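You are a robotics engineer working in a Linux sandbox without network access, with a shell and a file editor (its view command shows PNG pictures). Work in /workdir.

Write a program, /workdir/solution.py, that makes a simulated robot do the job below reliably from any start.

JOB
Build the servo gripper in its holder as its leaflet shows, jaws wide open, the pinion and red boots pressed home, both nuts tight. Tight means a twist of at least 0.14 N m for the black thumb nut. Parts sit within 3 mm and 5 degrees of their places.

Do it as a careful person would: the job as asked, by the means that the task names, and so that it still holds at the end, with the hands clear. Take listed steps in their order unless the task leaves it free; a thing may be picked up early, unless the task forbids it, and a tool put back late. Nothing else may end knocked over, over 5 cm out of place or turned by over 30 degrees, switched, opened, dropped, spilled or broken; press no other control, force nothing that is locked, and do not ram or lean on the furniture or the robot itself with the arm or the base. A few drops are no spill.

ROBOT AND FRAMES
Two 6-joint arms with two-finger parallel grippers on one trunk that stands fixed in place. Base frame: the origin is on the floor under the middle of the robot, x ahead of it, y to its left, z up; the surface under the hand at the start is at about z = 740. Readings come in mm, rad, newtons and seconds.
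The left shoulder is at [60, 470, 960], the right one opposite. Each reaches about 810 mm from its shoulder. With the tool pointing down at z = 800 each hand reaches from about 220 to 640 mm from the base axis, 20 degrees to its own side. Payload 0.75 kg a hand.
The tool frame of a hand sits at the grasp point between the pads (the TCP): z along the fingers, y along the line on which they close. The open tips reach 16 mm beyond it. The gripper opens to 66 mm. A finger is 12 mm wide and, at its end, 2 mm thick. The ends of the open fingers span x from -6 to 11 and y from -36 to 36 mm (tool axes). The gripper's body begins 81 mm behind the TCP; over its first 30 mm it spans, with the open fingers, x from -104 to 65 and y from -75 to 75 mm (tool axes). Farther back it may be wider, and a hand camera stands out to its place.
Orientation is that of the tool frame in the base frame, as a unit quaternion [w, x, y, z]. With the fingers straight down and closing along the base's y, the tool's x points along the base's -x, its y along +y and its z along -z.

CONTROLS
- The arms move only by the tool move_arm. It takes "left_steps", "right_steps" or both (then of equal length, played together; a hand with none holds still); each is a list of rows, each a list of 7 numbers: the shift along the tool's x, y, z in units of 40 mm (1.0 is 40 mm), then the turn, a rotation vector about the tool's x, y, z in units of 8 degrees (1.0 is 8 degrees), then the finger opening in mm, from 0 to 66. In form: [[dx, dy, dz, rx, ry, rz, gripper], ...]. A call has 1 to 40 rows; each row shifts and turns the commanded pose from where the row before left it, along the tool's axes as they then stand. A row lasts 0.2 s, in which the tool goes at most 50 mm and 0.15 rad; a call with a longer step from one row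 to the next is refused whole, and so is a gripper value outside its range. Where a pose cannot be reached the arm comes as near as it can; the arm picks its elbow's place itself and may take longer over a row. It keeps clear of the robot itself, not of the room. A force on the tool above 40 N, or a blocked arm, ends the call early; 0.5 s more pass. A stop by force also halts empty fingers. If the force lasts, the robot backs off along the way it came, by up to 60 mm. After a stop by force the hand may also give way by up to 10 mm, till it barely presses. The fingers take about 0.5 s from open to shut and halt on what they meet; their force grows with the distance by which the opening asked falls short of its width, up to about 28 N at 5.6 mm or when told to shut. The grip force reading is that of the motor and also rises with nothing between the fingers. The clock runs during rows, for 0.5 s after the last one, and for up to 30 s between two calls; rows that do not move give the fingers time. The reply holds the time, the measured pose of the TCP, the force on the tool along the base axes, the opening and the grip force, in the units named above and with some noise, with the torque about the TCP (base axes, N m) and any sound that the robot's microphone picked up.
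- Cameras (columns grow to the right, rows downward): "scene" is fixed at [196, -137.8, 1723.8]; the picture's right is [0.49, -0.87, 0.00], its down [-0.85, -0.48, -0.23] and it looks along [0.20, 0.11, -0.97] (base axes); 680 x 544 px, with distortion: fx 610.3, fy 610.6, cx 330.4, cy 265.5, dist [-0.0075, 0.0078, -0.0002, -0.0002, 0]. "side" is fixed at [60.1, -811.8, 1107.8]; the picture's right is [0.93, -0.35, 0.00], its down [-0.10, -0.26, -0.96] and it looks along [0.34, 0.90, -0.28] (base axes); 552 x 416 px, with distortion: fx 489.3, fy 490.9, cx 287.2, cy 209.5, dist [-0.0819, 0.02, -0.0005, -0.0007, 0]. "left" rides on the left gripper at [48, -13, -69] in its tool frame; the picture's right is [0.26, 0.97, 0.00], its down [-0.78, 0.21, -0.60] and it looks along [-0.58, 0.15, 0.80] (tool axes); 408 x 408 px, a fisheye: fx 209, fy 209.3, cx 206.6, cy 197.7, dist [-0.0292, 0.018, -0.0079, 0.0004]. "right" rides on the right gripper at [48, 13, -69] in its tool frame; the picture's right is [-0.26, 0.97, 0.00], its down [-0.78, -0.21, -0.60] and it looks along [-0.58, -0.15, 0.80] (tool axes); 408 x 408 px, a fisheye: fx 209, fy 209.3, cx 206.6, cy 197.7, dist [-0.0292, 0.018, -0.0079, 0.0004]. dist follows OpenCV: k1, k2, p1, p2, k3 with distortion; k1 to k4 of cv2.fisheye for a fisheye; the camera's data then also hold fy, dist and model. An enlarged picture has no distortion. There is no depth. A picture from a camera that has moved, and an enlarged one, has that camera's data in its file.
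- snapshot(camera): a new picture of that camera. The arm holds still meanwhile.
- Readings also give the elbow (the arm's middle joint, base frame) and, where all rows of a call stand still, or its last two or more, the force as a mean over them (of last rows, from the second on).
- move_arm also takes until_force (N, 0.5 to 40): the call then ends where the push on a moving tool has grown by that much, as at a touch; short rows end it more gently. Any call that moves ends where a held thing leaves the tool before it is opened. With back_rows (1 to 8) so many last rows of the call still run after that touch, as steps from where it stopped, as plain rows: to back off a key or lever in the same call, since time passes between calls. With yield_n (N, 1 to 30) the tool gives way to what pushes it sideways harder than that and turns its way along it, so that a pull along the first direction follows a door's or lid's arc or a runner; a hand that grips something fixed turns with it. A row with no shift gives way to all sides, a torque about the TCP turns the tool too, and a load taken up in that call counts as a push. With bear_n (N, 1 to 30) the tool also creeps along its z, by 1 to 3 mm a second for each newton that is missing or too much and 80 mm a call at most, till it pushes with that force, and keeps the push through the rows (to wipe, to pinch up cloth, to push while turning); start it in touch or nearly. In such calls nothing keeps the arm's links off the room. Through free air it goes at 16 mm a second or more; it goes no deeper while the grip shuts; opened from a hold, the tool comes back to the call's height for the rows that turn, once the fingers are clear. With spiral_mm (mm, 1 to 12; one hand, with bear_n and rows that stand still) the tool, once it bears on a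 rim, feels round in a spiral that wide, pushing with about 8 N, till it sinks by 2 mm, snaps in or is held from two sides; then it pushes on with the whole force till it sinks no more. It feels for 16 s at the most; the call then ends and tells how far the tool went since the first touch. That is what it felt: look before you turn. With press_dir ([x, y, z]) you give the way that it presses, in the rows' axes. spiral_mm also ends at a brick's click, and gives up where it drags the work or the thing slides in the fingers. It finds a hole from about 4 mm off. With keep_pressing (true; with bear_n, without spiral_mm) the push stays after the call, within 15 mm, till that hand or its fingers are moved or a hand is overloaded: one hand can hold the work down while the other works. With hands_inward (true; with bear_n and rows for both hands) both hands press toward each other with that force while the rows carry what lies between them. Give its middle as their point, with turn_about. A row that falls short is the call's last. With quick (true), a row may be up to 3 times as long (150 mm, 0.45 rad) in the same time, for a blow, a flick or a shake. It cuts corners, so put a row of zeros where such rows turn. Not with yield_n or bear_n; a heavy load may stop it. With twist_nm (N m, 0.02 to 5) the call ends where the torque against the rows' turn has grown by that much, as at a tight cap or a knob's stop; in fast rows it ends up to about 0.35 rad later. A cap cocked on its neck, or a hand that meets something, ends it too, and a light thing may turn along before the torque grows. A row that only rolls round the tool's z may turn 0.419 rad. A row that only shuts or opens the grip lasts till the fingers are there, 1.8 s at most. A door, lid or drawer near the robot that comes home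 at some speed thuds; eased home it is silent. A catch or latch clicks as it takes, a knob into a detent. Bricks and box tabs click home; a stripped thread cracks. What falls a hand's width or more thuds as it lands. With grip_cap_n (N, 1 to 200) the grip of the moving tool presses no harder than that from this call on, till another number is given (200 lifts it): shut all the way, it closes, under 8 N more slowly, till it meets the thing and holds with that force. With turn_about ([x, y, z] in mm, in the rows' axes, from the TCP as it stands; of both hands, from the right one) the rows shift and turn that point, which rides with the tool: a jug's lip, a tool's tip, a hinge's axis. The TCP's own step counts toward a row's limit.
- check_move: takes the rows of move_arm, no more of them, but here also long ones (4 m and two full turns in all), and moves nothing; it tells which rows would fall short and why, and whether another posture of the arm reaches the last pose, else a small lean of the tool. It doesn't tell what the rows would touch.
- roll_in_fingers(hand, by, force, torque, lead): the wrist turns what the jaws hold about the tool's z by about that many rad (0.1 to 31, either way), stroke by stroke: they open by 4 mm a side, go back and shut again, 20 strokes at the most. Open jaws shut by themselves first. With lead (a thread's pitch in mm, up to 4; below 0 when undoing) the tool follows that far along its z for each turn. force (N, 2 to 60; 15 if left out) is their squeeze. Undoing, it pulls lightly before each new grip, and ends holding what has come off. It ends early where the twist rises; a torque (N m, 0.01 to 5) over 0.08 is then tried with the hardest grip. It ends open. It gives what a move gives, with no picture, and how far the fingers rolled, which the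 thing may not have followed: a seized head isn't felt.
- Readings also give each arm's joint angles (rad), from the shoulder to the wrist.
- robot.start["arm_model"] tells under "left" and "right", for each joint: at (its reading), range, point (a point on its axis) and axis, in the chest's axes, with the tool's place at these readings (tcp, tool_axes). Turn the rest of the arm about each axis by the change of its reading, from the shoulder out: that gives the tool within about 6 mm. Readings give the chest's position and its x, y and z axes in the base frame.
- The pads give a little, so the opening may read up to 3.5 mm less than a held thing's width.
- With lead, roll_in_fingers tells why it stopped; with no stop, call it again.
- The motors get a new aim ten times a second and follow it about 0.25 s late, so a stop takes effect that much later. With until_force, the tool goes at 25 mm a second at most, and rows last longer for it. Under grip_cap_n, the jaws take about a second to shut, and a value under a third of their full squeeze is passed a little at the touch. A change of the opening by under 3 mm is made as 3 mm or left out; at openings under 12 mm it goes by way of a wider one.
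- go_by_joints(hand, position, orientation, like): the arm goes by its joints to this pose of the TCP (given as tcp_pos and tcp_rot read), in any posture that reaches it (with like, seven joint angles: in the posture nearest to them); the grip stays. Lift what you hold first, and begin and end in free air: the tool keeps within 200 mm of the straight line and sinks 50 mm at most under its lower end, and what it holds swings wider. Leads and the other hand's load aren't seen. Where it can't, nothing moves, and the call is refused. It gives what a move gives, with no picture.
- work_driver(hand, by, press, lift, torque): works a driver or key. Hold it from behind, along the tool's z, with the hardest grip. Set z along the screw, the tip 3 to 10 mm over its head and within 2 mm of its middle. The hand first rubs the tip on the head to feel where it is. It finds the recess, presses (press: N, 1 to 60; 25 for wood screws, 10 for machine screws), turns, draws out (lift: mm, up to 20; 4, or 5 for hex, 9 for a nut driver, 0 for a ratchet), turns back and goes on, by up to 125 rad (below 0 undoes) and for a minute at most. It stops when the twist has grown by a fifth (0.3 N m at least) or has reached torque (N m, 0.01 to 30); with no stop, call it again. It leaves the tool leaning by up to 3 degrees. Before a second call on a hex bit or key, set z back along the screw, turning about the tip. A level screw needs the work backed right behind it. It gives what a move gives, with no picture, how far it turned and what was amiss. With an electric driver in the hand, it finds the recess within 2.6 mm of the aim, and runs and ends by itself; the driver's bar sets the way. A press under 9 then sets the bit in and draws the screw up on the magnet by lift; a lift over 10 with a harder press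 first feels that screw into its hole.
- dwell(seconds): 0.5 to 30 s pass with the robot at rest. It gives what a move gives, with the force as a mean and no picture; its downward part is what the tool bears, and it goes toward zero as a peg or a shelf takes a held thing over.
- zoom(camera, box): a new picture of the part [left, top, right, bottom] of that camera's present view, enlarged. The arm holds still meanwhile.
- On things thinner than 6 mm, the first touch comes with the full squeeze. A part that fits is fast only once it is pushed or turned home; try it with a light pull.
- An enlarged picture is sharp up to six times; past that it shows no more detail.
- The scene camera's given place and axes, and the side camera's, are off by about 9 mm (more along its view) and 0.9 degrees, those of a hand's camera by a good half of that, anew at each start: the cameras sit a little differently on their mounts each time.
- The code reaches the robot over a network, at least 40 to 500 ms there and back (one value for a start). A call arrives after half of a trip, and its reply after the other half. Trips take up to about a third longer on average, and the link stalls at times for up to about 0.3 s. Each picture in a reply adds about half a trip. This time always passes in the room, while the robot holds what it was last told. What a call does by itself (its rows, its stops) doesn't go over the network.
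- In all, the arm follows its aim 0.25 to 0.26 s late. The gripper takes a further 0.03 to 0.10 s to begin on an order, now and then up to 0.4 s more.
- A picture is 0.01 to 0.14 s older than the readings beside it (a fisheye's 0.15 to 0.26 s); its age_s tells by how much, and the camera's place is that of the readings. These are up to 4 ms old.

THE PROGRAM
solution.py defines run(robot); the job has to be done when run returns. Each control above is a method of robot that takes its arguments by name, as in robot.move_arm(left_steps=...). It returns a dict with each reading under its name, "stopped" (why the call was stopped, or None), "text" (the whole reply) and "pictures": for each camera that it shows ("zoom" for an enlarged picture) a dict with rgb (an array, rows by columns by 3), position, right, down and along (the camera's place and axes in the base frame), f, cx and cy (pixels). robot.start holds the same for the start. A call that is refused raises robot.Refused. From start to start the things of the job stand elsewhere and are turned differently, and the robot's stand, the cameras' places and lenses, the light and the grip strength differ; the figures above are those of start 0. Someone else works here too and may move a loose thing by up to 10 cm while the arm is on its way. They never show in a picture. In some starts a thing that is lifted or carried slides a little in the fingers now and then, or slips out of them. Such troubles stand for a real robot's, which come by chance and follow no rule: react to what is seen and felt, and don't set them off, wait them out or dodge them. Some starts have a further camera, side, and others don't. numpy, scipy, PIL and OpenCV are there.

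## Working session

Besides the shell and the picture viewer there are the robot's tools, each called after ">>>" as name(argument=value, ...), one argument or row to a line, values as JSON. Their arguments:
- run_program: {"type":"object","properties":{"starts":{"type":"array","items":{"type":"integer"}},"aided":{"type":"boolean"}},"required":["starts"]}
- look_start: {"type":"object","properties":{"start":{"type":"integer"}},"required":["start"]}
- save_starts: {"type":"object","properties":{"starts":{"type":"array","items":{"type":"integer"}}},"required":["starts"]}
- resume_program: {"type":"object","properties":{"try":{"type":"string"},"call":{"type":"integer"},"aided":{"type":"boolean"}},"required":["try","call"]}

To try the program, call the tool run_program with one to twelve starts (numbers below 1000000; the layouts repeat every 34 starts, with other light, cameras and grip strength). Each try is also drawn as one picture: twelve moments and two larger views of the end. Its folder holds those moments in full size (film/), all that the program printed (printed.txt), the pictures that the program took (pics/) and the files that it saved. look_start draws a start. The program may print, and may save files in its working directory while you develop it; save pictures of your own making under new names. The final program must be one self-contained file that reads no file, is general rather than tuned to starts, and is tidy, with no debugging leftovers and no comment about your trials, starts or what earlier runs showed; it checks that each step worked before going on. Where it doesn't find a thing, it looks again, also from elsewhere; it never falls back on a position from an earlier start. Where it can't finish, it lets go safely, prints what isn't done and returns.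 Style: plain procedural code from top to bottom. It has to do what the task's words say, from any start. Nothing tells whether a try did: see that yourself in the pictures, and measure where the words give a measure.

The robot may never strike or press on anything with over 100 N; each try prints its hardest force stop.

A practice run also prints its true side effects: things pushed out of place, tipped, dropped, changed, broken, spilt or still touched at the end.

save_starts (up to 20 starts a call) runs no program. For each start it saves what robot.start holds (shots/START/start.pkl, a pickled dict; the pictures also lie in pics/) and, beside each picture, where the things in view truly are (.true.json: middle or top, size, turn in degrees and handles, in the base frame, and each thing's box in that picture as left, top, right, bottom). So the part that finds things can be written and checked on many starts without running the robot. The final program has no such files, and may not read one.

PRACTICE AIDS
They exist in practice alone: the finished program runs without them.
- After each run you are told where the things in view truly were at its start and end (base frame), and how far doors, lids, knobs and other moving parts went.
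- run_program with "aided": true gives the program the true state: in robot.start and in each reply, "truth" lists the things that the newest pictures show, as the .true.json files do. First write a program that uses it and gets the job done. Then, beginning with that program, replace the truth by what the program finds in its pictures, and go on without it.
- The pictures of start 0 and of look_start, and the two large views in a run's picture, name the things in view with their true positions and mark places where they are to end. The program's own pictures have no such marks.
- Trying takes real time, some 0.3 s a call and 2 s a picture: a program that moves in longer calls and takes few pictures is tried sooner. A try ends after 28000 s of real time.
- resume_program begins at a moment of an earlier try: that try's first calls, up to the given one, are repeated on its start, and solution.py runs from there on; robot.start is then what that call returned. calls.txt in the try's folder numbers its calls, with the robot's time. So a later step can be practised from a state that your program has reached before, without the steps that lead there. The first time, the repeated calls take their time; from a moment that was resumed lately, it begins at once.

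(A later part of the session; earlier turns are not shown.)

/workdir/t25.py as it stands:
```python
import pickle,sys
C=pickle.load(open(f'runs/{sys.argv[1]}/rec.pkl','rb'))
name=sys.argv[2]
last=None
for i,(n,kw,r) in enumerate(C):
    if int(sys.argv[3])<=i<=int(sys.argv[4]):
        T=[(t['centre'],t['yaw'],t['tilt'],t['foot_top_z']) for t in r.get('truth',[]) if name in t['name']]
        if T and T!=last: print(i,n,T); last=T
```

```bash
cd /workdir && python3 t25.py 049_start325 rack 360 1400 | awk '{print $1,$2,$3,$4,$5,$6,$10,$11,$12,$13}' | cut -c1-120 | awk 'NR%3==1' | head -60; grep -E "tighten|STEP|FAILED|on the post" runs/049_start325/log.txt | cut -c1-200; d=runs/049_start325/dbg; ls $d | awk -F_ '$1>=1250 && $1<=1365' | tr '\n' ' '
```

```text
360 move_arm [([579.0, 11.0, 814.0], 89.0, ([591.0, -18.0, 814.0], -90.0,
425 move_arm [([580.0, 11.0, 814.0], 89.0, ([592.0, -18.0, 814.0], -90.0,
428 move_arm [([580.0, 11.0, 814.0], 89.0, ([592.0, -18.0, 814.0], -90.0,
458 move_arm [([580.0, 8.0, 814.0], 90.0, ([591.0, -17.0, 814.0], -91.0,
471 move_arm [([580.0, 9.0, 815.0], 89.0, ([592.0, -16.0, 815.0], -91.0,
485 move_arm [([579.0, 9.0, 815.0], 89.0, ([591.0, -15.0, 815.0], -91.0,
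489 move_arm [([580.0, 9.0, 814.0], 89.0, ([591.0, -15.0, 814.0], -91.0,
495 move_arm [([578.0, 8.0, 815.0], 90.0, ([590.0, -16.0, 815.0], -91.0,
502 move_arm [([579.0, 9.0, 815.0], 90.0, ([591.0, -15.0, 815.0], -91.0,
505 move_arm [([579.0, 9.0, 814.0], 90.0, ([591.0, -15.0, 814.0], -91.0,
508 move_arm [([579.0, 9.0, 814.0], 89.0, ([591.0, -15.0, 814.0], -91.0,
515 move_arm [([578.0, 9.0, 815.0], 90.0, ([590.0, -15.0, 815.0], -91.0,
526 move_arm [([578.0, 9.0, 815.0], 90.0, ([591.0, -15.0, 815.0], -91.0,
531 move_arm [([581.0, 11.0, 816.0], 90.0, ([593.0, -13.0, 816.0], -91.0,
534 move_arm [([579.0, 10.0, 815.0], 89.0, ([591.0, -14.0, 815.0], -91.0,
537 move_arm [([579.0, 11.0, 814.0], 89.0, ([591.0, -13.0, 814.0], -91.0,
542 move_arm [([580.0, 11.0, 814.0], 89.0, ([592.0, -13.0, 814.0], -90.0,
546 move_arm [([580.0, 11.0, 814.0], 89.0, ([591.0, -13.0, 814.0], -91.0,
551 move_arm [([580.0, 10.0, 815.0], 89.0, ([593.0, -14.0, 815.0], -90.0,
558 move_arm [([580.0, 10.0, 814.0], 90.0, ([591.0, -14.0, 814.0], -90.0,
565 move_arm [([579.0, 10.0, 815.0], 89.0, ([590.0, -14.0, 815.0], -90.0,
568 move_arm [([579.0, 10.0, 814.0], 89.0, ([590.0, -14.0, 814.0], -91.0,
571 move_arm [([579.0, 10.0, 814.0], 89.0, ([590.0, -14.0, 814.0], -91.0,
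575 move_arm [([580.0, 11.0, 814.0], 90.0, ([591.0, -13.0, 814.0], -91.0,
579 move_arm [([580.0, 11.0, 814.0], 89.0, ([592.0, -13.0, 814.0], -90.0,
583 move_arm [([579.0, 10.0, 814.0], 89.0, ([591.0, -14.0, 814.0], -90.0,
587 move_arm [([579.0, 10.0, 814.0], 89.0, ([590.0, -13.0, 814.0], -91.0,
591 move_arm [([580.0, 12.0, 815.0], 90.0, ([592.0, -12.0, 815.0], -90.0,
595 move_arm [([580.0, 11.0, 815.0], 90.0, ([592.0, -12.0, 815.0], -90.0,
600 move_arm [([580.0, 11.0, 814.0], 89.0, ([592.0, -12.0, 814.0], -91.0,
607 move_arm [([579.0, 11.0, 814.0], 89.0, ([591.0, -12.0, 814.0], -90.0,
613 move_arm [([580.0, 10.0, 814.0], 89.0, ([591.0, -13.0, 814.0], -90.0,
618 move_arm [([579.0, 10.0, 814.0], 89.0, ([591.0, -12.0, 814.0], -91.0,
623 move_arm [([580.0, 10.0, 814.0], 89.0, ([591.0, -12.0, 814.0], -91.0,
630 move_arm [([580.0, 11.0, 815.0], 89.0, ([591.0, -12.0, 815.0], -90.0,
634 move_arm [([582.0, 11.0, 816.0], 89.0, ([593.0, -11.0, 816.0], -90.0,
643 move_arm [([579.0, 10.0, 815.0], 90.0, ([591.0, -12.0, 815.0], -90.0,
652 move_arm [([580.0, 11.0, 814.0], 89.0, ([592.0, -11.0, 814.0], -91.0,
657 move_arm [([579.0, 11.0, 814.0], 90.0, ([592.0, -11.0, 814.0], -91.0,
660 move_arm [([579.0, 10.0, 814.0], 90.0, ([591.0, -11.0, 814.0], -90.0,
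664 move_arm [([579.0, 11.0, 814.0], 90.0, ([591.0, -11.0, 814.0], -91.0,
668 move_arm [([579.0, 10.0, 814.0], 90.0, ([591.0, -11.0, 814.0], -90.0,
672 move_arm [([579.0, 11.0, 815.0], 90.0, ([591.0, -10.0, 815.0], -91.0,
676 move_arm [([580.0, 10.0, 815.0], 89.0, ([592.0, -10.0, 815.0], -90.0,
683 move_arm [([580.0, 10.0, 815.0], 90.0, ([592.0, -10.0, 815.0], -90.0,
689 move_arm [([578.0, 9.0, 815.0], 90.0, ([590.0, -11.0, 815.0], -90.0,
694 move_arm [([580.0, 10.0, 814.0], 89.0, ([592.0, -10.0, 814.0], -90.0,
705 move_arm [([581.0, 10.0, 815.0], 90.0, ([593.0, -10.0, 815.0], -89.0,
710 move_arm [([578.0, 10.0, 815.0], 91.0, ([590.0, -10.0, 815.0], -90.0,
716 move_arm [([579.0, 10.0, 815.0], 90.0, ([591.0, -10.0, 815.0], -90.0,
719 move_arm [([579.0, 10.0, 814.0], 90.0, ([591.0, -9.0, 814.0], -90.0,
722 move_arm [([579.0, 10.0, 814.0], 90.0, ([591.0, -9.0, 814.0], -90.0,
730 move_arm [([578.0, 9.0, 814.0], 90.0, ([590.0, -10.0, 814.0], -91.0,
734 move_arm [([578.0, 11.0, 814.0], 90.0, ([590.0, -9.0, 814.0], -90.0,
738 move_arm [([579.0, 10.0, 814.0], 90.0, ([591.0, -9.0, 814.0], -91.0,
741 move_arm [([579.0, 10.0, 814.0], 89.0, ([591.0, -9.0, 814.0], -91.0,
748 move_arm [([579.0, 10.0, 815.0], 90.0, ([591.0, -9.0, 815.0], -91.0,
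752 move_arm [([580.0, 10.0, 815.0], 89.0, ([591.0, -9.0, 815.0], -91.0,
756 move_arm [([580.0, 11.0, 814.0], 89.0, ([591.0, -8.0, 814.0], -91.0,
762 move_arm [([579.0, 10.0, 814.0], 89.0, ([590.0, -8.0, 814.0], -91.0,
127 212 STEP servo [([585.0, -15.0, 769.0], -89.0, 0, [748.0, 790.0])] [([585.0, -5.0, 778.0], -90.0, 0, [744.0, 813.0])]
174 267 STEP plate [([586.0, -5.0, 792.0], -90.0, 0, [785.0, 798.0])] [([585.0, -5.0, 778.0], -90.0, 0, [744.0, 813.0])]
217 325 STEP pinion [([584.0, -6.0, 798.0], -121.0, 0, [785.0, 810.0])] [([585.0, -5.0, 778.0], -90.0, 0, [744.0, 813.0])]
258 381 STEP rack [([492.0, 122.0, 765.0], -114.0, 0, [740.0, 790.0]), ([590.0, -20.0, 814.0], -91.0, 0, [789.0, 839.0])] []
355 526 STEP rack [([579.0, 11.0, 814.0], 89.0, 0, [789.0, 839.0]), ([591.0, -18.0, 814.0], -90.0, 0, [789.0, 839.0])] []
359 536 PICK FAILED cover [([571.0, -172.0, 744.0], -48.0, 0, [740.0, 748.0])]
434 658 STEP cover [([586.0, -4.0, 802.0], 90.0, 0, [798.0, 806.0])] [([585.0, -5.0, 778.0], -90.0, 0, [744.0, 813.0])]
480 721 tighten right at [2. 0. 14.] z [0.68 0. -0.74] x [-0.74 0. -0.68] [-357.5 -382.5] 6.0
957 1357 STEP nut [([618.0, -5.0, 814.0], 91.0, 0, [806.0, 822.0]), ([378.0, 163.0, 748.0], 36.0, 0, [740.0, 756.0])] [([585.0, -5.0, 778.0], -91.0, 0, [744.0, 813.0])]
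1023 1442 tighten right at [0. 0. 12.] z [0.64 0. -0.77] x [-0.77 0. -0.64] [-277.5 -342.5] 6.0
1223 1762 STEP nut [([618.0, -5.0, 814.0], 120.0, 0, [806.0, 822.0]), ([552.0, -5.0, 814.0], -14.0, 0, [806.0, 822.0])] [([585.0, -5.0, 778.0], -91.0, 0, [744.0, 813.0])]
1225 1769 tighten right at [2. 0. 14.] z [0.68 0. -0.74] x [-0.74 0. -0.68] [-357.5 -382.5] 1.787150424199993
1288 1850 on the post False [0.5 -1.2 -5.1 -0.6 -1. -0.1] [([570.0, -105.0, 749.0], -153.0, 90, [740.0, 759.0]), ([584.0, -46.0, 827.0], -91.0, 0, [815.0, 839.0])]
1312 1874 on the post True [0.5 -0.3 -2.1 -0.4 -1.1 0.2] [([570.0, -105.0, 749.0], -153.0, 90, [740.0, 759.0]), ([585.0, -46.0, 830.0], -91.0, 2, [817.0, 842.0])]
1330 1900 BUILD FAILED boot loose [([570.0, -105.0, 749.0], -153.0, 90, [740.0, 759.0]), ([586.0, -47.0, 807.0], -90.0, 7, [794.0, 820.0])]
1378 1974 on the post True [-1.2 1.4 1.1 -0.4 -0.1 -0. ] [([570.0, -105.0, 749.0], -153.0, 90, [740.0, 759.0]), ([588.0, -28.0, 833.0], -90.0, 0, [821.0, 845.0])]
1405 2010 STEP boot [([570.0, -105.0, 749.0], -153.0, 90, [740.0, 759.0]), ([585.0, -46.0, 831.0], -90.0, 0, [819.0, 843.0])] []
1474 2114 on the post True [-0.2 1. 1.4 1. -1.3 0.9] [([586.0, 35.0, 832.0], 92.0, 2, [820.0, 845.0]), ([585.0, -45.0, 831.0], -89.0, 0, [819.0, 843.0])]
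1501 2148 STEP boot [([585.0, 36.0, 831.0], 91.0, 0, [819.0, 843.0]), ([585.0, -45.0, 831.0], -89.0, 0, [819.0, 843.0])] []
1250_210_built.jpg 1251_211_peek_tightened.jpg 1254_212_refine.jpg 1255_213_refine.jpg 1256_214_built.jpg 1258_215_refine.jpg 1263_216_refine.jpg 1267_217_in_hand.jpg 1270_218_in_hand.jpg 1271_219_refine.jpg 1272_220_built.jpg 1274_221_in_hand.jpg 1275_222_refine.jpg 1281_223_peek_peck.jpg 1282_224_in_hand.jpg 1283_225_refine.jpg 1287_226_in_hand.jpg 1288_227_refine.jpg 1295_228_in_hand.jpg 1296_229_refine.jpg 1305_230_peek_peck.jpg 1306_231_in_hand.jpg 1307_232_refine.jpg 1311_233_in_hand.jpg 1312_234_refine.jpg 1321_235_peek_let_go.jpg 1322_236_refine.jpg 1323_237_built.jpg 1326_238_refine.jpg 1327_239_built.jpg 1329_240_refine.jpg 1330_241_built.jpg 1333_242_refine.jpg 1334_243_examine_boot_1.43.jpg 1338_244_cross_boot_3.39.jpg 1338_245_cross_boot_3.39.jpg 1338_246_cross_boot_3.39.jpg 1340_247_refine.jpg 1341_248_built.jpg 1343_249_refine.jpg 1344_250_built.jpg 1346_251_refine.jpg 1347_252_built.jpg 1349_253_refine.jpg 1354_254_refine.jpg 1358_255_in_hand.jpg 1361_256_in_hand.jpg 1362_257_refine.jpg 1363_258_built.jpg 1365_259_in_hand.jpg 
```

```bash
cd /workdir && grep -E "boot" runs/049_start332/log.txt | grep -v "^[0-9]* [0-9]* peck" | cut -c1-260 | head -50; grep -h "built rack" runs/04[59]_start*/log.txt | awk '{print $5, $7}' | sort -k2 -n | head -30 | tr '\n' ';'
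```

```text
46 77 candidates boot [('0.71', array([346., 133.])), ('0.71', array([340., -164.])), ('0.17', array([381., -285.])), ('0.00', array([452., 158.]))]
47 77 examine boot False [('1.88', array([334.1, 127.9, 750. , -119.4, -15.5, -119.3])), ('1.62', array([356.9, 133.8, 750.7, 11.7, -89.4, 11.7])), ('1.46', array([348. , 120.1, 749.2, -58.2, -75.6, -58.3]))]
48 77 examine boot False [('2.09', array([329. , -172.4, 751.1, -103.5, -39. , -103. ])), ('1.82', array([346.7, -156.7, 752.2, 32.4, -85.6, 32.3])), ('1.60', array([345.1, -173.6, 750.4, -38.1, -84.1, -38. ]))]
52 98 cross boot 2 [('3.68', array([330.5, -173.5, 748.9, -102.5, -39.2, -104. ])), ('3.11', array([348.3, -157.9, 749.2, 32.2, -86.5, 32.5])), ('2.55', array([347.6, -175.1, 747.5, -39.4, -87.3, -37.7]))] [([345.0, 127.0, 749.0], -165.0, 90, [740.0, 759.0]), 
52 98 quarters boot ['2.81', '1.08', '2.14', '1.76']
52 98 candidates boot [('0.71', array([346., 133.])), ('0.18', array([331., -293.])), ('0.17', array([381., -285.])), ('0.00', array([452., 158.]))]
54 104 examine boot False [('1.87', array([334.1, 128. , 750. , -119.4, -15.5, -119.3])), ('1.61', array([356.9, 133.8, 750.7, 11.7, -89.4, 11.7])), ('1.45', array([348. , 120.2, 749.1, -58.2, -75.6, -58.3]))]
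58 113 cross boot 2 [('3.67', array([332.3, 125.9, 749.2, -119.4, -15.7, -119.7])), ('3.41', array([355.3, 131.9, 749.2, 11.3, -89.6, 11.6])), ('2.62', array([348.4, 116.1, 745.6, -57.6, -75.2, -58.8]))] [([345.0, 127.0, 749.0], -165.0, 90, [740.0, 759.0]), ([
58 113 quarters boot ['2.23', '1.37', '2.24', '1.90']
846 1301 plan boot part 0.0 seat 1.2 direct 2.5 best 2.5 right build at [0. 0. 15.] z [-0.87 0. -0.5 ] x [0.5 0. -0.87] None
846 1301 plan boot part 0.0 seat 1.2 direct 3.6 best 3.6 left build at [0. 0. 15.] z [0.87 0. -0.5 ] x [0.5 0. 0.87] None
848 1311 part boot True [-0.3 0.5 0. 0. 0. 0. ]
853 1316 part boot True [-0. 0.1 0. 0. 0. -0. ]
888 1353 built boot right found 0.70 n 158 [-0.1 -0.5 1.2 -0.2 0.1 0.2]
891 1358 built boot right found 0.62 n 156 [-0.1 -0.4 1. 1. 0.2 -0.5]
904 1375 built boot scene found 0.70 n 157 [-1.5 0. 0.6 0.1 -0. -0. ]
907 1381 built boot right found 0.59 n 132 [-0.1 0.1 -0.5 0.3 -0.2 0.1]
922 1401 built boot scene found 0.68 n 157 [0.9 -0.3 0.2 0.1 -0.1 -0.5]
922 1401 STEP boot [([345.0, 127.0, 749.0], -165.0, 90, [740.0, 759.0]), ([535.0, -44.0, 831.0], -90.0, 0, [819.0, 843.0])] []
922 1401 CHECKPOINT done boot cpu 123
926 1401 plan boot part 0.0 seat 1.0 direct 2.8 best 2.8 left build at [0. 0. 15.] z [-0.87 0. -0.5 ] x [-0.5 0. 0.87] None
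928 1411 part boot True [0.9 -0.8 0. 0. 0. -0.5]
933 1416 part boot True [0. -0.1 0. 0. 0. 0.3]
1055 1576 BUILD FAILED boot held [([538.0, 34.0, 854.0], 91.0, 177, [841.0, 866.0]), ([535.0, -43.0, 831.0], -90.0, 0, [819.0, 843.0])]
1070 1601 part boot True [0.7 -0.7 0. 0. 0. 0.5]
1074 1608 candidates boot [('0.70', array([336., 1.])), ('0.00', array([265., 53.]))]
1075 1608 examine boot True [('2.09', array([341.4, 10.2, 750.7, 46.9, -80.5, 47.2])), ('2.06', array([341.4, 10.3, 750.4, 90. , 52.4, -90.6])), ('1.99', array([336.1, 0.9, 741.6, 1.4, -2.8, 60.5]))]
1079 1620 cross boot 2 [('4.07', array([341.9, 8.9, 750.5, 46.8, -80.9, 47.6])), ('4.05', array([341.9, 8.9, 750.5, 90.4, 52.2, -90.1])), ('3.44', array([330.4, -11.1, 748.8, -90.2, -53.4, -90.3]))] [([335.0, -3.0, 749.0], 58.0, 90, [740.0, 759.0]), ([535.0, -
1079 1620 quarters boot ['3.24', '1.95', '2.50', '1.54']
1082 1628 plan boot part 0.0 seat 1.0 direct 5.6 best 5.6 right build at [0. 0. 15.] z [0.91 0. -0.42] x [0.42 0. 0.91] None
1084 1637 part boot True [-0.3 1.2 0. 0. 0. 0.2]
1089 1642 part boot True [0.6 0.8 0. 0. 0. 0.5]
1126 1687 built boot right found 0.74 n 146 [0.4 0. 0.9 -0.5 1.1 0.9]
1131 1698 built boot left found 0.71 n 156 [0.9 0.3 1. -0.3 0. 0.8]
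1144 1715 built boot scene found 0.69 n 157 [0.6 0.4 0.4 -0.2 0. 0.3]
1144 1715 STEP boot [([534.0, 36.0, 831.0], -89.0, 0, [819.0, 843.0]), ([535.0, -43.0, 831.0], -90.0, 0, [819.0, 843.0])] []
1144 1715 CHECKPOINT done boot cpu 149
1146 1715 built boot scene found 0.69 n 157 [-0. -0.5 0.2 0.1 -0.1 -0.5]
1148 1715 built boot scene found 0.71 n 157 [0. 0.4 0.3 -0.2 0. 0.3]
right 0.24;scene 0.26;right 0.32;right 0.38;scene 0.38;right 0.44;right 0.46;left 0.49;left 0.50;left 0.50;left 0.50;left 0.51;left 0.51;right 0.51;left 0.52;left 0.52;right 0.52;right 0.52;right 0.52;right 0.52;right 0.52;left 0.53;right 0.53;right 0.53;right 0.54;right 0.55;right 0.55;right 0.55;right 0.55;right 0.55;
```

```bash
cd /workdir && sed -n 1,490p src/i_survey.py
```

```text
# ---------------------------------------------------------------------------
# Finding things on the table by their colours and outlines
# ---------------------------------------------------------------------------

# Logarithms of red over green, blue over green and brightness, each against the green mat's.
TONES = {"mat": (0, 0, 0), "shade": (0, 0, -0.45), "board": (-0.35, -0.12, -0.35), "tape": (0.3, -0.62, 0.05),
         "blue": (-0.28, 0.66, -0.5), "yellow": (0.35, -1.1, -0.05), "orange": (0.65, -0.52, -0.33),
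         "red": (1.2, 0, -0.55), "black": (0.08, 0.04, -1.1), "dark": (0.13, 0.1, -0.55),
         "grey": (0.15, 0.12, -0.1), "white": (0.17, 0.08, 0.35)}
MAT = ["mat", "shade"]
COLOURS = {"holder": ["white", "grey", "dark", "black"], "servo": ["black", "dark"], "plate": ["blue"],
           "pinion": ["orange"], "rack": ["white", "grey"], "cover": ["yellow", "tape"], "nut": ["black", "dark"],
           "boot": ["red"]}

# The part of the table that the hands reach (from and to x, from and to y), and the step of its map.
REACHED = (200, 800, -420, 420)
MAP_STEP = 2.0

# The share of a kind's edges that a picture has to show; a nut's knurled rim is not in its shape.
EDGES_NEEDED = {kind: 0.33 for kind in SHAPES} | {"nut": 0.22}

# Views of the holder that show up an arm's offsets: lean, swing and roll of the tool in degrees, and distance.
CALIBRATION_VIEWS = [(10, 0, 0, 125), (20, 35, 60, 105), (40, 20, 140, 115), (15, -20, 20, 90),
                     (25, -35, -65, 110), (35, -10, -140, 90)]


def viewing_pose(work, arm, target, lean, swing, roll, distance):
    """A pose in free air with the target ahead of the fingers; it leans as much more as the reach needs."""
    heading = np.arctan2(*(target - arm["shoulder"])[1::-1])
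    for more in range(0, 60, 5):
        pose = tool_along(heading + swing * DEG * (1 - more / 80), (lean + more) * DEG) @ turn_z(roll * DEG)
        pose = shift(target) @ pose @ shift(15, 0, -distance)
        pose = lifted(pose, max(0.0, travel_height(work) + 12 - lowest_point(arm, pose)))
        if posture_cost(arm, pose) < 3:
            return pose
    return None


def go_and_look(work, target, swing, distance):
    """Bring the nearer hand to where it sees the target. Gives its camera, or None."""
    for arm in sorted(work["arms"].values(), key=lambda arm: np.linalg.norm(target - arm["shoulder"])):
        for lean in (25, 5):
            pose = viewing_pose(work, arm, target, lean, swing, 0, distance)
            if pose is not None:
                make_room(work, arm)
                travel(work, arm, pose, WIDE_OPEN)
                return arm["hand"]
    return None


def calibrate(work, arm):
    """Learn the offsets of an arm's joints and camera. Tells whether enough views were good."""
    make_room(work, arm)
    surprises, fingers = [], False
    for angles in CALIBRATION_VIEWS:
        pose = viewing_pose(work, arm, apply(holder_pose(work), [0, 0, 35]), *angles)
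        if pose is None:
            continue
        travel(work, arm, pose, WIDE_OPEN)
        fingers = fingers or look_at_fingers(work, arm)
        fit = look_at_housing(work, arm["hand"])
        surprises += [fit["surprise"]] if fit["good"] else []
    note("calibrated", arm["hand"], len(surprises), known(work, arm["hand"] + " base"), known(work, "holder"), known(work, arm["hand"] + " joints") / DEG, six(from_six(known(work, arm["hand"]))))  #D
    if not fingers or len(surprises) < 4:
        return False
    arm["looseness"] = np.clip(arm["looseness"] * np.sqrt(np.mean(surprises[1:]) / 3), 0.7, 5)
    note("looseness", arm["looseness"])  #D
    return True


def mark_colours(view):
    """Give each pixel of a view the name of the nearest tone."""
    rgb = view["rgb"] + 4
    green = (rgb[..., 1] > 1.08 * rgb[..., 0]) & (rgb[..., 1] > 1.04 * rgb[..., 2]) & (rgb[..., 1] > 60)
    mat = np.median(rgb[green], axis=0) if green.mean() > 0.02 else rgb.mean() * np.array([0.93, 1.12, 0.96])
    logs = np.log(rgb / mat)
    tones = np.dstack([logs[..., 0] - logs[..., 1], logs[..., 2] - logs[..., 1], logs.mean(axis=2)])
    distances = [np.sum(((tones - tone) * [1, 1, 0.35]) ** 2, axis=2) for tone in TONES.values()]
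    view["colours"] = np.argmin(distances, axis=0)
    return view


def grown(mask, size):
    return cv2.dilate(np.uint8(mask), np.ones((size, size)))


def opened(mask, size):
    """The mask without what is narrower than so many pixels."""
    return cv2.morphologyEx(np.uint8(mask), cv2.MORPH_OPEN, np.ones((size, size)))


def coloured(view, names):
    return np.isin(view["colours"], [list(TONES).index(name) for name in names])


def without(view, mask):
    """The view with bare mat in place of what the mask covers."""
    return dict(view, colours=np.where(mask, list(TONES).index("mat"), view["colours"]))


def on_level(view, camera, pixel, height):
    """The point of the room at that height which a pixel shows."""
    ray = camera[:3, :3] @ [*((pixel - view["centre"]) / view["f"]), 1]
    return camera[:3, 3] + ray * (height - camera[2, 3]) / ray[2]


def paint(image, view, bodies, corner=(0, 0), scale=1.0):
    """Fill the outlines of bodies that are given in the camera's frame."""
    for shape, pose in bodies:
        for corners in shape["pieces"]:
            pixels = np.clip((project(view, apply(pose, corners)) - corner) * scale, -3000, 3000)
            cv2.fillConvexPoly(image, cv2.convexHull(np.round(pixels * 16).astype(np.int32)), 1, shift=4)
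    return image


def covered_by(work, view, bodies, grow=0):
    """The pixels of a view that bodies of the room cover, and so many more all round."""
    mask = paint(np.zeros(view["rgb"].shape[:2], np.uint8), view, placed(inverse(true_camera(work, view)), bodies))
    return grown(mask, 2 * grow + 1) > 0


def colour_weigher(work, view, part):
    """A boot has few edges, so a fit of one counts only as far as it covers the red in the view. See locate."""
    if part["kind"] != "boot":
        return None
    eye, red = true_camera(work, view), coloured(mark_colours(view), COLOURS["boot"])
    other = covered_by(work, view, [body for body in obstacles(work, but=part) if body[0] is SHAPES["boot"]], 5)
    in_sight = ~covered_by(work, view, placed(eye, hand_screens(work, view, load=False)), 3)

    def weigh(bodies):
        own = covered_by(work, view, placed(eye, bodies))
        match = np.sum(own & red & in_sight) / max(np.sum((own | red & ~other) & in_sight), 1)
        return min(1.0, match / 0.9) ** 4
    return weigh


def shapes_of(kind):
    return [SHAPES["holder"], SHAPES["housing"]] if kind == "holder" else [SHAPES[kind]]


def bodies_of(kind, pose):
    return [(shape, pose) for shape in shapes_of(kind)]


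def scan(work, view, kind, poses, radius, grain):
    """Slide each pose by up to radius mm to where its outline is full of the kind's colour and stands free.

    The poses share one middle. Gives pairs of score and pose, the best first.
    """
    camera, middle = true_camera(work, view), middle_of(kind, poses[0])
    to_camera = inverse(camera)
    seen = apply(to_camera, middle)
    if seen[2] < 40:
        return []
    scale = seen[2] / view["f"] / grain
    size = max(np.linalg.norm(shape["corners"] - centre_of(kind), axis=1).max() for shape in shapes_of(kind))
    half, span = int((size * 1.2 + 6) / grain), int(radius / grain)
    grid = np.dstack(np.meshgrid(*[np.arange(-half - span, half + span + 1) / scale] * 2)) + project(view, seen)
    inside = np.all((grid >= 0) & (grid < view["size"]), axis=2)
    own, other = (sample(mask.astype(np.float32), grid) * inside
                  for mask in (coloured(view, COLOURS[kind]), ~coloured(view, MAT)))
    if own.sum() * grain ** 2 < 100:
        return []
    around, matches = (0.7 * own + 0.3 * other).astype(np.float32), []
    for pose in poses:
        mask = paint(np.zeros((2 * half + 1,) * 2, np.float32), view, bodies_of(kind, to_camera @ pose),
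                     project(view, seen) - half / scale, scale)
        ring = cv2.dilate(mask, np.ones((int(10 / grain) | 1,) * 2)) - mask
        score = (cv2.matchTemplate(own.astype(np.float32), mask / (mask.sum() + 1), cv2.TM_CCORR)
                 - cv2.matchTemplate(around, ring / (ring.sum() + 1), cv2.TM_CCORR))
        _, best, _, place = cv2.minMaxLoc(score)
        target = on_level(view, camera, project(view, seen) + (np.array(place) - span) / scale, middle[2])
        matches.append((best, shift(target - middle) @ pose))
    return sorted(matches, key=lambda match: -match[0])


def candidates(work, view, kind, centre, radius):
    """The likeliest places of a kind within the radius of the centre, short of the leaflet with its pictures."""
    matches, count = [], int(np.ceil(radius / 55))
    for offset in itertools.product((np.arange(count) - (count - 1) / 2) * 110, repeat=2):
        if np.hypot(*offset) < radius + 40 and centre[0] + offset[0] < work["leaflet"] + 40:
            poses = lying_at(work, kind, centre[:2] + offset, RESTS[kind][:1], 15)
            matches += scan(work, view, kind, poses, 80, 2.0)[:1]
    chosen = []
    for score, pose in sorted(matches, key=lambda match: -match[0]):
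        middle = middle_of(kind, pose)
        in_range = np.hypot(*(middle - centre)[:2]) < radius and middle[0] < work["leaflet"]
        if in_range and all(np.linalg.norm(middle - other) > 20 for _, other in chosen):
            chosen.append((score, middle))
    note("candidates", kind, [("%.2f" % s, p[:2].round()) for s, p in chosen[:4]])  #D
    return [middle for score, middle in chosen[:3] if score > max(0.12, chosen[0][0] - 0.25)]


def any_side_down(kind):
    """Turns that put each side of a part, and each direction in between, downward."""
    turns = []
    for tilt in np.arange(0, 181, 15 if SYMMETRY[kind] > 2 else 22.5) * DEG:
        count = 1 if SYMMETRY[kind] > 2 or np.sin(tilt) < 0.1 else 4 * int(1.3 + 3 * np.sin(tilt)) // SYMMETRY[kind]
        turns += [turn_y(tilt) @ turn_z(2 * np.pi * k / count / SYMMETRY[kind]) for k in range(count)]
    return turns


def marks_seen(view, bodies, screens):
    """How much of the marks on the bodies a view shows; that tells their ends apart."""
    edges = seen_edges(view, [(dict(shape, edges=shape["marks"], rounds=[]), pose) for shape, pose in bodies], screens)
    return match_edges(view, *edge_pixels(view, edges), 1.5)[1].mean() if len(edges) > 5 else 0.0


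def close_view(work, camera, kind, middles):
    """An enlarged picture that holds a thing of that kind at any of these places, and the camera's pose for it."""
    reach = np.linalg.norm(SHAPES[kind]["high"] - SHAPES[kind]["low"]) / 2 + 22
    around = reach * np.vstack([np.eye(3), -np.eye(3)])
    view = take_view(work, camera, np.vstack([middle + around for middle in middles]), 0)
    return dict(view, eye=true_camera(work, view), screens=hand_screens(work, view))


def fit_guess(view, kind, guess, bodies, starts=None):
    """Refine a guess of a thing's pose by a view, and add to its score how well it fits."""
    to_camera, pivot = inverse(view["eye"]), shift(middle_of(kind, guess["pose"]))
    own, screens = bodies_of(kind, to_camera @ guess["pose"]), view["screens"] + placed(to_camera, bodies)
    if starts:
        starts = [about(to_camera, start) for start in starts]
        fit = locate(view, own, to_camera @ pivot, guess["doubt"], screens, starts, 4.0, 2)
    else:
        fit = fit_edges(view, own, to_camera @ pivot, guess["doubt"], screens)
    score = (fit["found"] + 0.4 * marks_seen(view, placed(fit["motion"], own), screens)) * min(1.0, fit["count"] / 40)
    return {"pose": about(pivot, from_six(fit["six"])) @ guess["pose"], "score": guess["score"] + score,
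            "doubt": np.linalg.inv(np.linalg.inv(guess["doubt"]) + fit["information"]) + spread(1.0, 1.5)}


def fit_matches(view, kind, matches, most, degrees):
    """Guesses of a thing's pose, from so many of the best matches that are turned differently."""
    guesses, tried = [], []
    for score, pose in sorted(matches, key=lambda match: -match[0] - 0.05 * (np.abs(match[1][2, :3]).max() > 0.99)):
        if len(tried) < most and all(np.linalg.norm(apart(kind, pose, other)[3:]) > 25 * DEG for other in tried):
            tried.append(pose)
            guess = {"pose": pose, "doubt": spread([2.5, 2.5, 1.5], degrees), "score": score}
            guesses.append(fit_guess(view, kind, guess, []))
    return guesses


def near_holder(work, point):
    """Whether a thing that is seen at this point may lie up on the housing."""
    return np.linalg.norm((point - holder_pose(work)[:3, 3])[:2]) < 120


def examine(work, camera, kind, middle, tumbled):
    """Look closely at what may be a thing of that kind. Gives guesses of its pose, the best first.

    One that has not tumbled lies on the table as it came.
    """
    make_room(work, work["arms"].get(camera))
    view = mark_colours(close_view(work, camera, kind, [middle]))
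    matches = scan(work, view, kind, lying_at(work, kind, middle, RESTS[kind][:1], 7.5), 24 if tumbled else 14, 0.8)
    guesses = fit_matches(view, kind, matches, 5, [0.3, 0.3, 5])
    if tumbled:
        poses = lying_at(work, kind, middle, any_side_down(kind), 15)
        matches = scan(work, view, kind, poses, 24, 1.2)
        if near_holder(work, middle):
            rise_by = shift((view["eye"][:3, 3] - middle) * 55 / (view["eye"][2, 3] - middle[2]))
            matches += scan(work, view, kind, [rise_by @ pose for pose in poses], 24, 1.2)
        guesses += fit_matches(view, kind, matches, 36, 10)
    guesses.sort(key=lambda guess: -guess["score"])
    note("examine", kind, tumbled, [("%.2f" % g["score"], six(g["pose"])) for g in guesses[:3]])  #D
    if guesses: sketch(view, "examine %s %.2f" % (kind, guesses[0]["score"]), [(shape, inverse(view["eye"]) @ guesses[0]["pose"]) for shape in shapes_of(kind)])  #D
    return [dict(guess, view=view) for guess in guesses]


def best_quarter_turn(kind, pose, views, bodies):
    """A part may look much the same from its other end or side, so each quarter turn of its pose has its say."""
    trials = []
    for quarter in range(4):
        turned = about(shift(middle_of(kind, pose)), turn_z(quarter * np.pi / 2)) @ pose
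        trial = {"pose": turned, "doubt": spread(1.5, 3), "score": 0.1 * (quarter == 0)}
        for view in views:
            trial = fit_guess(view, kind, trial, bodies)
        trials.append(trial)
    note("quarters", kind, ["%.2f" % trial["score"] for trial in trials])  #D
    best = max(trials, key=lambda trial: trial["score"])
    return pose if best is trials[0] else best["pose"]


def is_its_twin(work, part, pose):
    """Whether what is seen at a pose is the other part of that kind."""
    middle = middle_of(part["kind"], pose)
    return any(shape is SHAPES[part["kind"]] and np.linalg.norm(middle_of(part["kind"], other) - middle) < 11
               for shape, other in obstacles(work, but=part, fixtures=False))


def cross_examine(work, part, guesses, tumbled):
    """Choose among guesses of a part's pose and find its height, by two views of a hand. Gives the pose, or None."""
    kind, bodies = part["kind"], obstacles(work, but=part, fixtures=False)
    first, middle = guesses[0]["view"], middle_of(kind, guesses[0]["pose"])
    ray = (first["eye"][:3, 3] - middle) / (first["eye"][2, 3] - middle[2])
    top = travel_height(work) + 10 if near_holder(work, middle) else table_height(work) + 40
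    ends = [middle + ray * (height - middle[2]) for height in (table_height(work), top)]
    views = []
    for swing in (-40, 40):
        camera = go_and_look(work, np.mean(ends, axis=0), swing, 105)
        views += [close_view(work, camera, kind, ends)] if camera else []
    results = []
    for guess in guesses[:12]:
        low = resting(work, kind, guess["pose"])[2, 3] - guess["pose"][2, 3]
        heights = np.arange(low, top - middle_of(kind, guess["pose"])[2], 6) if tumbled else [low]
        along = np.concatenate([ray, np.zeros(3)]) * (40 if tumbled else 1)
        trials = []
        for order in itertools.permutations(views):
            trial = dict(guess, doubt=guess["doubt"] + np.outer(along, along))
            for view in order:
                starts = [shift(ray * height) for height in heights] if view is order[0] else None
                trial = fit_guess(view, kind, trial, bodies, starts)
            trials.append(trial)
        for trial in trials:
            sunk = resting(work, kind, trial["pose"])[2, 3] - trial["pose"][2, 3]
            trial["score"] -= 0.15 * max(sunk - 2.5, 0) + 9 * is_its_twin(work, part, trial["pose"])
        results.append(max(trials, key=lambda trial: trial["score"]))
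    results.sort(key=lambda result: -result["score"])
    note("cross", kind, len(views), [("%.2f" % g["score"], six(g["pose"])) for g in results[:3]], truth(kind))  #D
    for view in [first] + views: sketch(view, "cross %s %.2f" % (kind, results[0]["score"]), [(SHAPES[kind], inverse(view["eye"]) @ results[0]["pose"])])  #D
    if DEV["sketch"]: pickle.dump((dict(work, robot=None), part, guesses, views, tumbled), open("dbg/cross_%d.pkl" % DEV["n"], "wb")) if tumbled else None  #D
    if results[0]["score"] < 0.7 + 0.65 * len(views):
        return None
    return best_quarter_turn(kind, results[0]["pose"], [*views, first], bodies)


def search(work, view, part, centre, radius, tumbled):
    """The pose of a missing part within the radius of the centre, or None."""
    kind = part["kind"]
    places = [examine(work, view["camera"], kind, middle, tumbled)
              for middle in candidates(work, view, kind, centre, radius)]
    places = [[guess for guess in guesses if not is_its_twin(work, part, guess["pose"])] for guesses in places]
    places = [guesses for guesses in places if guesses and guesses[0]["score"] >= (0.5 if tumbled else 1.2)]
    if not places:
        return None
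    guesses = max(places, key=lambda guesses: guesses[0]["score"])
    pose = cross_examine(work, part, guesses, tumbled) if tumbled or kind == "boot" else guesses[0]["pose"]
    flat = None if pose is None else laid_flat(work, kind, pose)
    return pose if flat is None else flat


def look_at_part(work, camera, part, mm, degrees):
    """Find a loose part about where it is thought to lie. Gives how far it was from there, or None."""
    kind, flat = part["kind"], laid_flat(work, part["kind"], part["pose"])
    pose = part["pose"] if flat is None else flat
    view = take_view(work, camera, apply(pose, SHAPES[kind]["corners"]), 4 + 2 * mm)
    middle = shift(middle_of(kind, pose))
    others = obstacles(work, but=part, fixtures=False)
    screens = hand_screens(work, view) + placed(inverse(true_camera(work, view)), others)
    doubt = spread(min(mm, 2.5), min(degrees, 5)) if flat is None else spread([mm, mm, 0.8], [0.3, 0.3, degrees])
    fit = refine(work, view, [(SHAPES[kind], inverse(middle) @ pose)],
                 lambda estimate: inverse(true_camera(work, view, estimate)) @ middle,
                 doubt, screens, EDGES_NEEDED[kind])
    if not fit["good"]:
        return None
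    eye = true_camera(work, view)
    seen = eye @ fit["seen"]
    if flat is not None:
        seen = shift(on_level(view, eye, project(view, fit["seen"][:3, 3]), middle[2, 3])) @ turn_z(yaw_of(seen))
    note("part", kind, flat is not None, six(inverse(middle) @ seen))  #D
    part["pose"] = seen @ inverse(middle) @ pose
    return np.linalg.norm(to_six(inverse(middle) @ seen) * [1, 1, 1, 20, 20, 20])


def overview(work):
    """The scene camera's whole view, with the arms out of it."""
    make_room(work)
    return mark_colours(take_view(work, "scene"))


def find_holder(work):
    """Tells whether the holder with its housing was found."""
    view = overview(work)
    for middle in candidates(work, view, "holder", np.array([520, 0, 0]), 320):
        for guess in examine(work, "scene", "holder", middle, False)[:1]:
            if guess["score"] > 1.0:
                work["estimate"][UNKNOWNS["holder"]] = [*guess["pose"][:2, 3], TABLE_HEIGHT, yaw_of(guess["pose"])]
                if look_at_housing(work, "scene")["good"]:
                    return True
    return False


def solid_body(corners):
    corners = np.asarray(corners, float)
    return make_shape([{"corners": corners, "edges": segment(corners[0], corners[1])}]), np.eye(4)


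def from_above(work, view, names):
    """For a grid over the table: where a view shows these colours."""
    x0, x1, y0, y1 = REACHED
    x, y = np.meshgrid(np.arange(x0, x1, MAP_STEP), np.arange(y0, y1, MAP_STEP), indexing="ij")
    pixels = project(view, apply(inverse(true_camera(work, view)), np.dstack([x, y, 0 * x + table_height(work)])))
    inside = np.all((pixels >= 0) & (pixels < view["size"]), axis=2)
    return inside & (sample(coloured(view, names).astype(np.float32), pixels) > 0.5)


def leaflet_foot(work, view):
    """How far ahead the leaflet stands on the table, behind the holder."""
    sheet = opened(from_above(work, view, ["white"]), 14)
    x = REACHED[0] + MAP_STEP * np.nonzero(sheet)[0]
    x = x[x > known(work, "holder")[0] + 90]
    return np.percentile(x, 1) if len(x) > 300 else np.inf


def map_table(work, view):
    """From a view without the kit: the free mat, and what else stands there as rough solids."""
    (x0, _, y0, y1), table = REACHED, table_height(work)
    shown, mat, yellow, white = (from_above(work, view, names) for names in (TONES, MAT, ["yellow", "tape"], ["white"]))
    tape = grown(yellow, 3) > opened(~mat, 9)
    taken = opened(~(mat | tape) | ~shown, 3)
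    work["mat room"] = cv2.distanceTransform(np.pad(1 - taken, 1), cv2.DIST_L2, 5)[1:-1, 1:-1] * MAP_STEP
    top = cv2.convexHull(np.argwhere(work["mat room"] > 12)[:, ::-1].astype(np.int32))
    taken *= cv2.fillConvexPoly(np.zeros_like(taken), top, 1)
    work["fixtures"] = []
    for contour in cv2.findContours(taken, cv2.RETR_EXTERNAL, cv2.CHAIN_APPROX_NONE)[0]:
        blob = cv2.drawContours(np.zeros_like(taken), [contour], -1, 1, -1)
        width = 2 * MAP_STEP * cv2.distanceTransform(blob, cv2.DIST_L2, 5).max()
        is_label = width < 32 and white[blob > 0].mean() > 0.3 and blob.sum() * MAP_STEP ** 2 > 2.5 * width ** 2
        if width > 10 and not is_label and white[blob > 0].sum() * MAP_STEP ** 2 < 8000:
            polygon = cv2.boxPoints(cv2.minAreaRect(contour))[:, ::-1] * MAP_STEP + [x0, y0]
            work["fixtures"].append(solid_body(raised(polygon, table, table + min(85, 1.6 * width))))
    if work["leaflet"] < np.inf:
        profile = ((0, 0), (90, 0), (90, 280))
        corners = [[work["leaflet"] + back, y, table + up] for y in (y0, y1) for back, up in profile]
        work["fixtures"].append(solid_body(corners))
    if DEV["sketch"]: cv2.imwrite("dbg/map_%d.png" % DEV["n"], np.uint8(np.dstack([taken * 255, np.minimum(work["mat room"] * 4, 255), white * 255]))[::-1, ::-1])  #D
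    note("fixtures", work["leaflet"], [((s["low"] + s["high"])[:2] / 2 - known(work, "holder")[:2]).round() for s, _ in work["fixtures"] if s["high"][1] > known(work, "holder")[1] - 225])  #D


def mat_room(work, x, y):
    """How far a place is from the mat's edge and from things that are not of the kit."""
    row, column = int((x - REACHED[0]) / MAP_STEP), int((y - REACHED[2]) / MAP_STEP)
    rows, columns = work["mat room"].shape
    return work["mat room"][row, column] if 0 <= row < rows and 0 <= column < columns else 0.0


def changes(picture, before):
    """Where a picture differs from an earlier one of the same camera."""
    ratio = np.log((picture + 12) / (before + 12))
    differs = np.abs(ratio - np.median(ratio, axis=(0, 1))).max(axis=2) > 0.14
    return grown(opened(differs, 3), 3) > 0


def last_seen(part):
    return part["last"] if part["pose"] is None else part["pose"]


def lose(part):
    """The part is not where it was thought to be, and may lie any way up."""
    part.update(state="loose", pose=None, last=last_seen(part))


def find_part(work, view, changed, part):
    """The pose of a missing part: where the table has changed, else anywhere on it, else from the hands."""
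    kind, centre = part["kind"], holder_pose(work)[:3, 3]
    known_bodies, pose = obstacles(work, fixtures=False), None
    if part["last"] is not None:
        alike = [body for body in known_bodies
                 if any(body[0] is SHAPES[other] for other in HOLDS if COLOURS[other] == COLOURS[kind])]
        likely = changed | covered_by(work, view, bodies_of(kind, part["last"]), 5)
        likely &= ~covered_by(work, view, alike, 1)
        pose = search(work, without(view, ~likely), part, centre, 380, True)
    if pose is None:
        pose = search(work, without(view, covered_by(work, view, known_bodies, 2)), part, centre, 380, False)
    for offset in ((90, 0), (0, 120), (0, -120), (-150, 90), (-150, -110)):
        place = centre + [*offset, 0]
        camera = go_and_look(work, place, 0, 170) if pose is None else None
        if camera:
            near = mark_colours(take_view(work, camera))
            hidden = known_bodies + placed(true_camera(work, near), hand_screens(work, near))
            pose = search(work, without(near, covered_by(work, near, hidden, 3)), part, place, 150, True)
    return pose


def survey(work):
    """Look the table over, and find each loose part that is not where it was. Gives the scene camera's picture."""
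    view = overview(work)
    look_at_housing(work, "scene")
    work["leaflet"] = leaflet_foot(work, view)
    changed = changes(view["rgb"], view["rgb"] if work["before"] is None else work["before"])
    loose = [part for part in work["parts"] if part["state"] == "loose"]
    for part in loose:
        if part["pose"] is not None:
            disturbed = changed[covered_by(work, view, bodies_of(part["kind"], part["pose"]))].mean() > 0.15
            if disturbed and look_at_part(work, "scene", part, 1.5, 2) is None:
                lose(part)
    for part in loose:
        if part["pose"] is None:
            part["pose"] = find_part(work, view, changed, part)
    map_table(work, without(view, covered_by(work, view, obstacles(work, fixtures=False), 2)))
    return view["rgb"]
```

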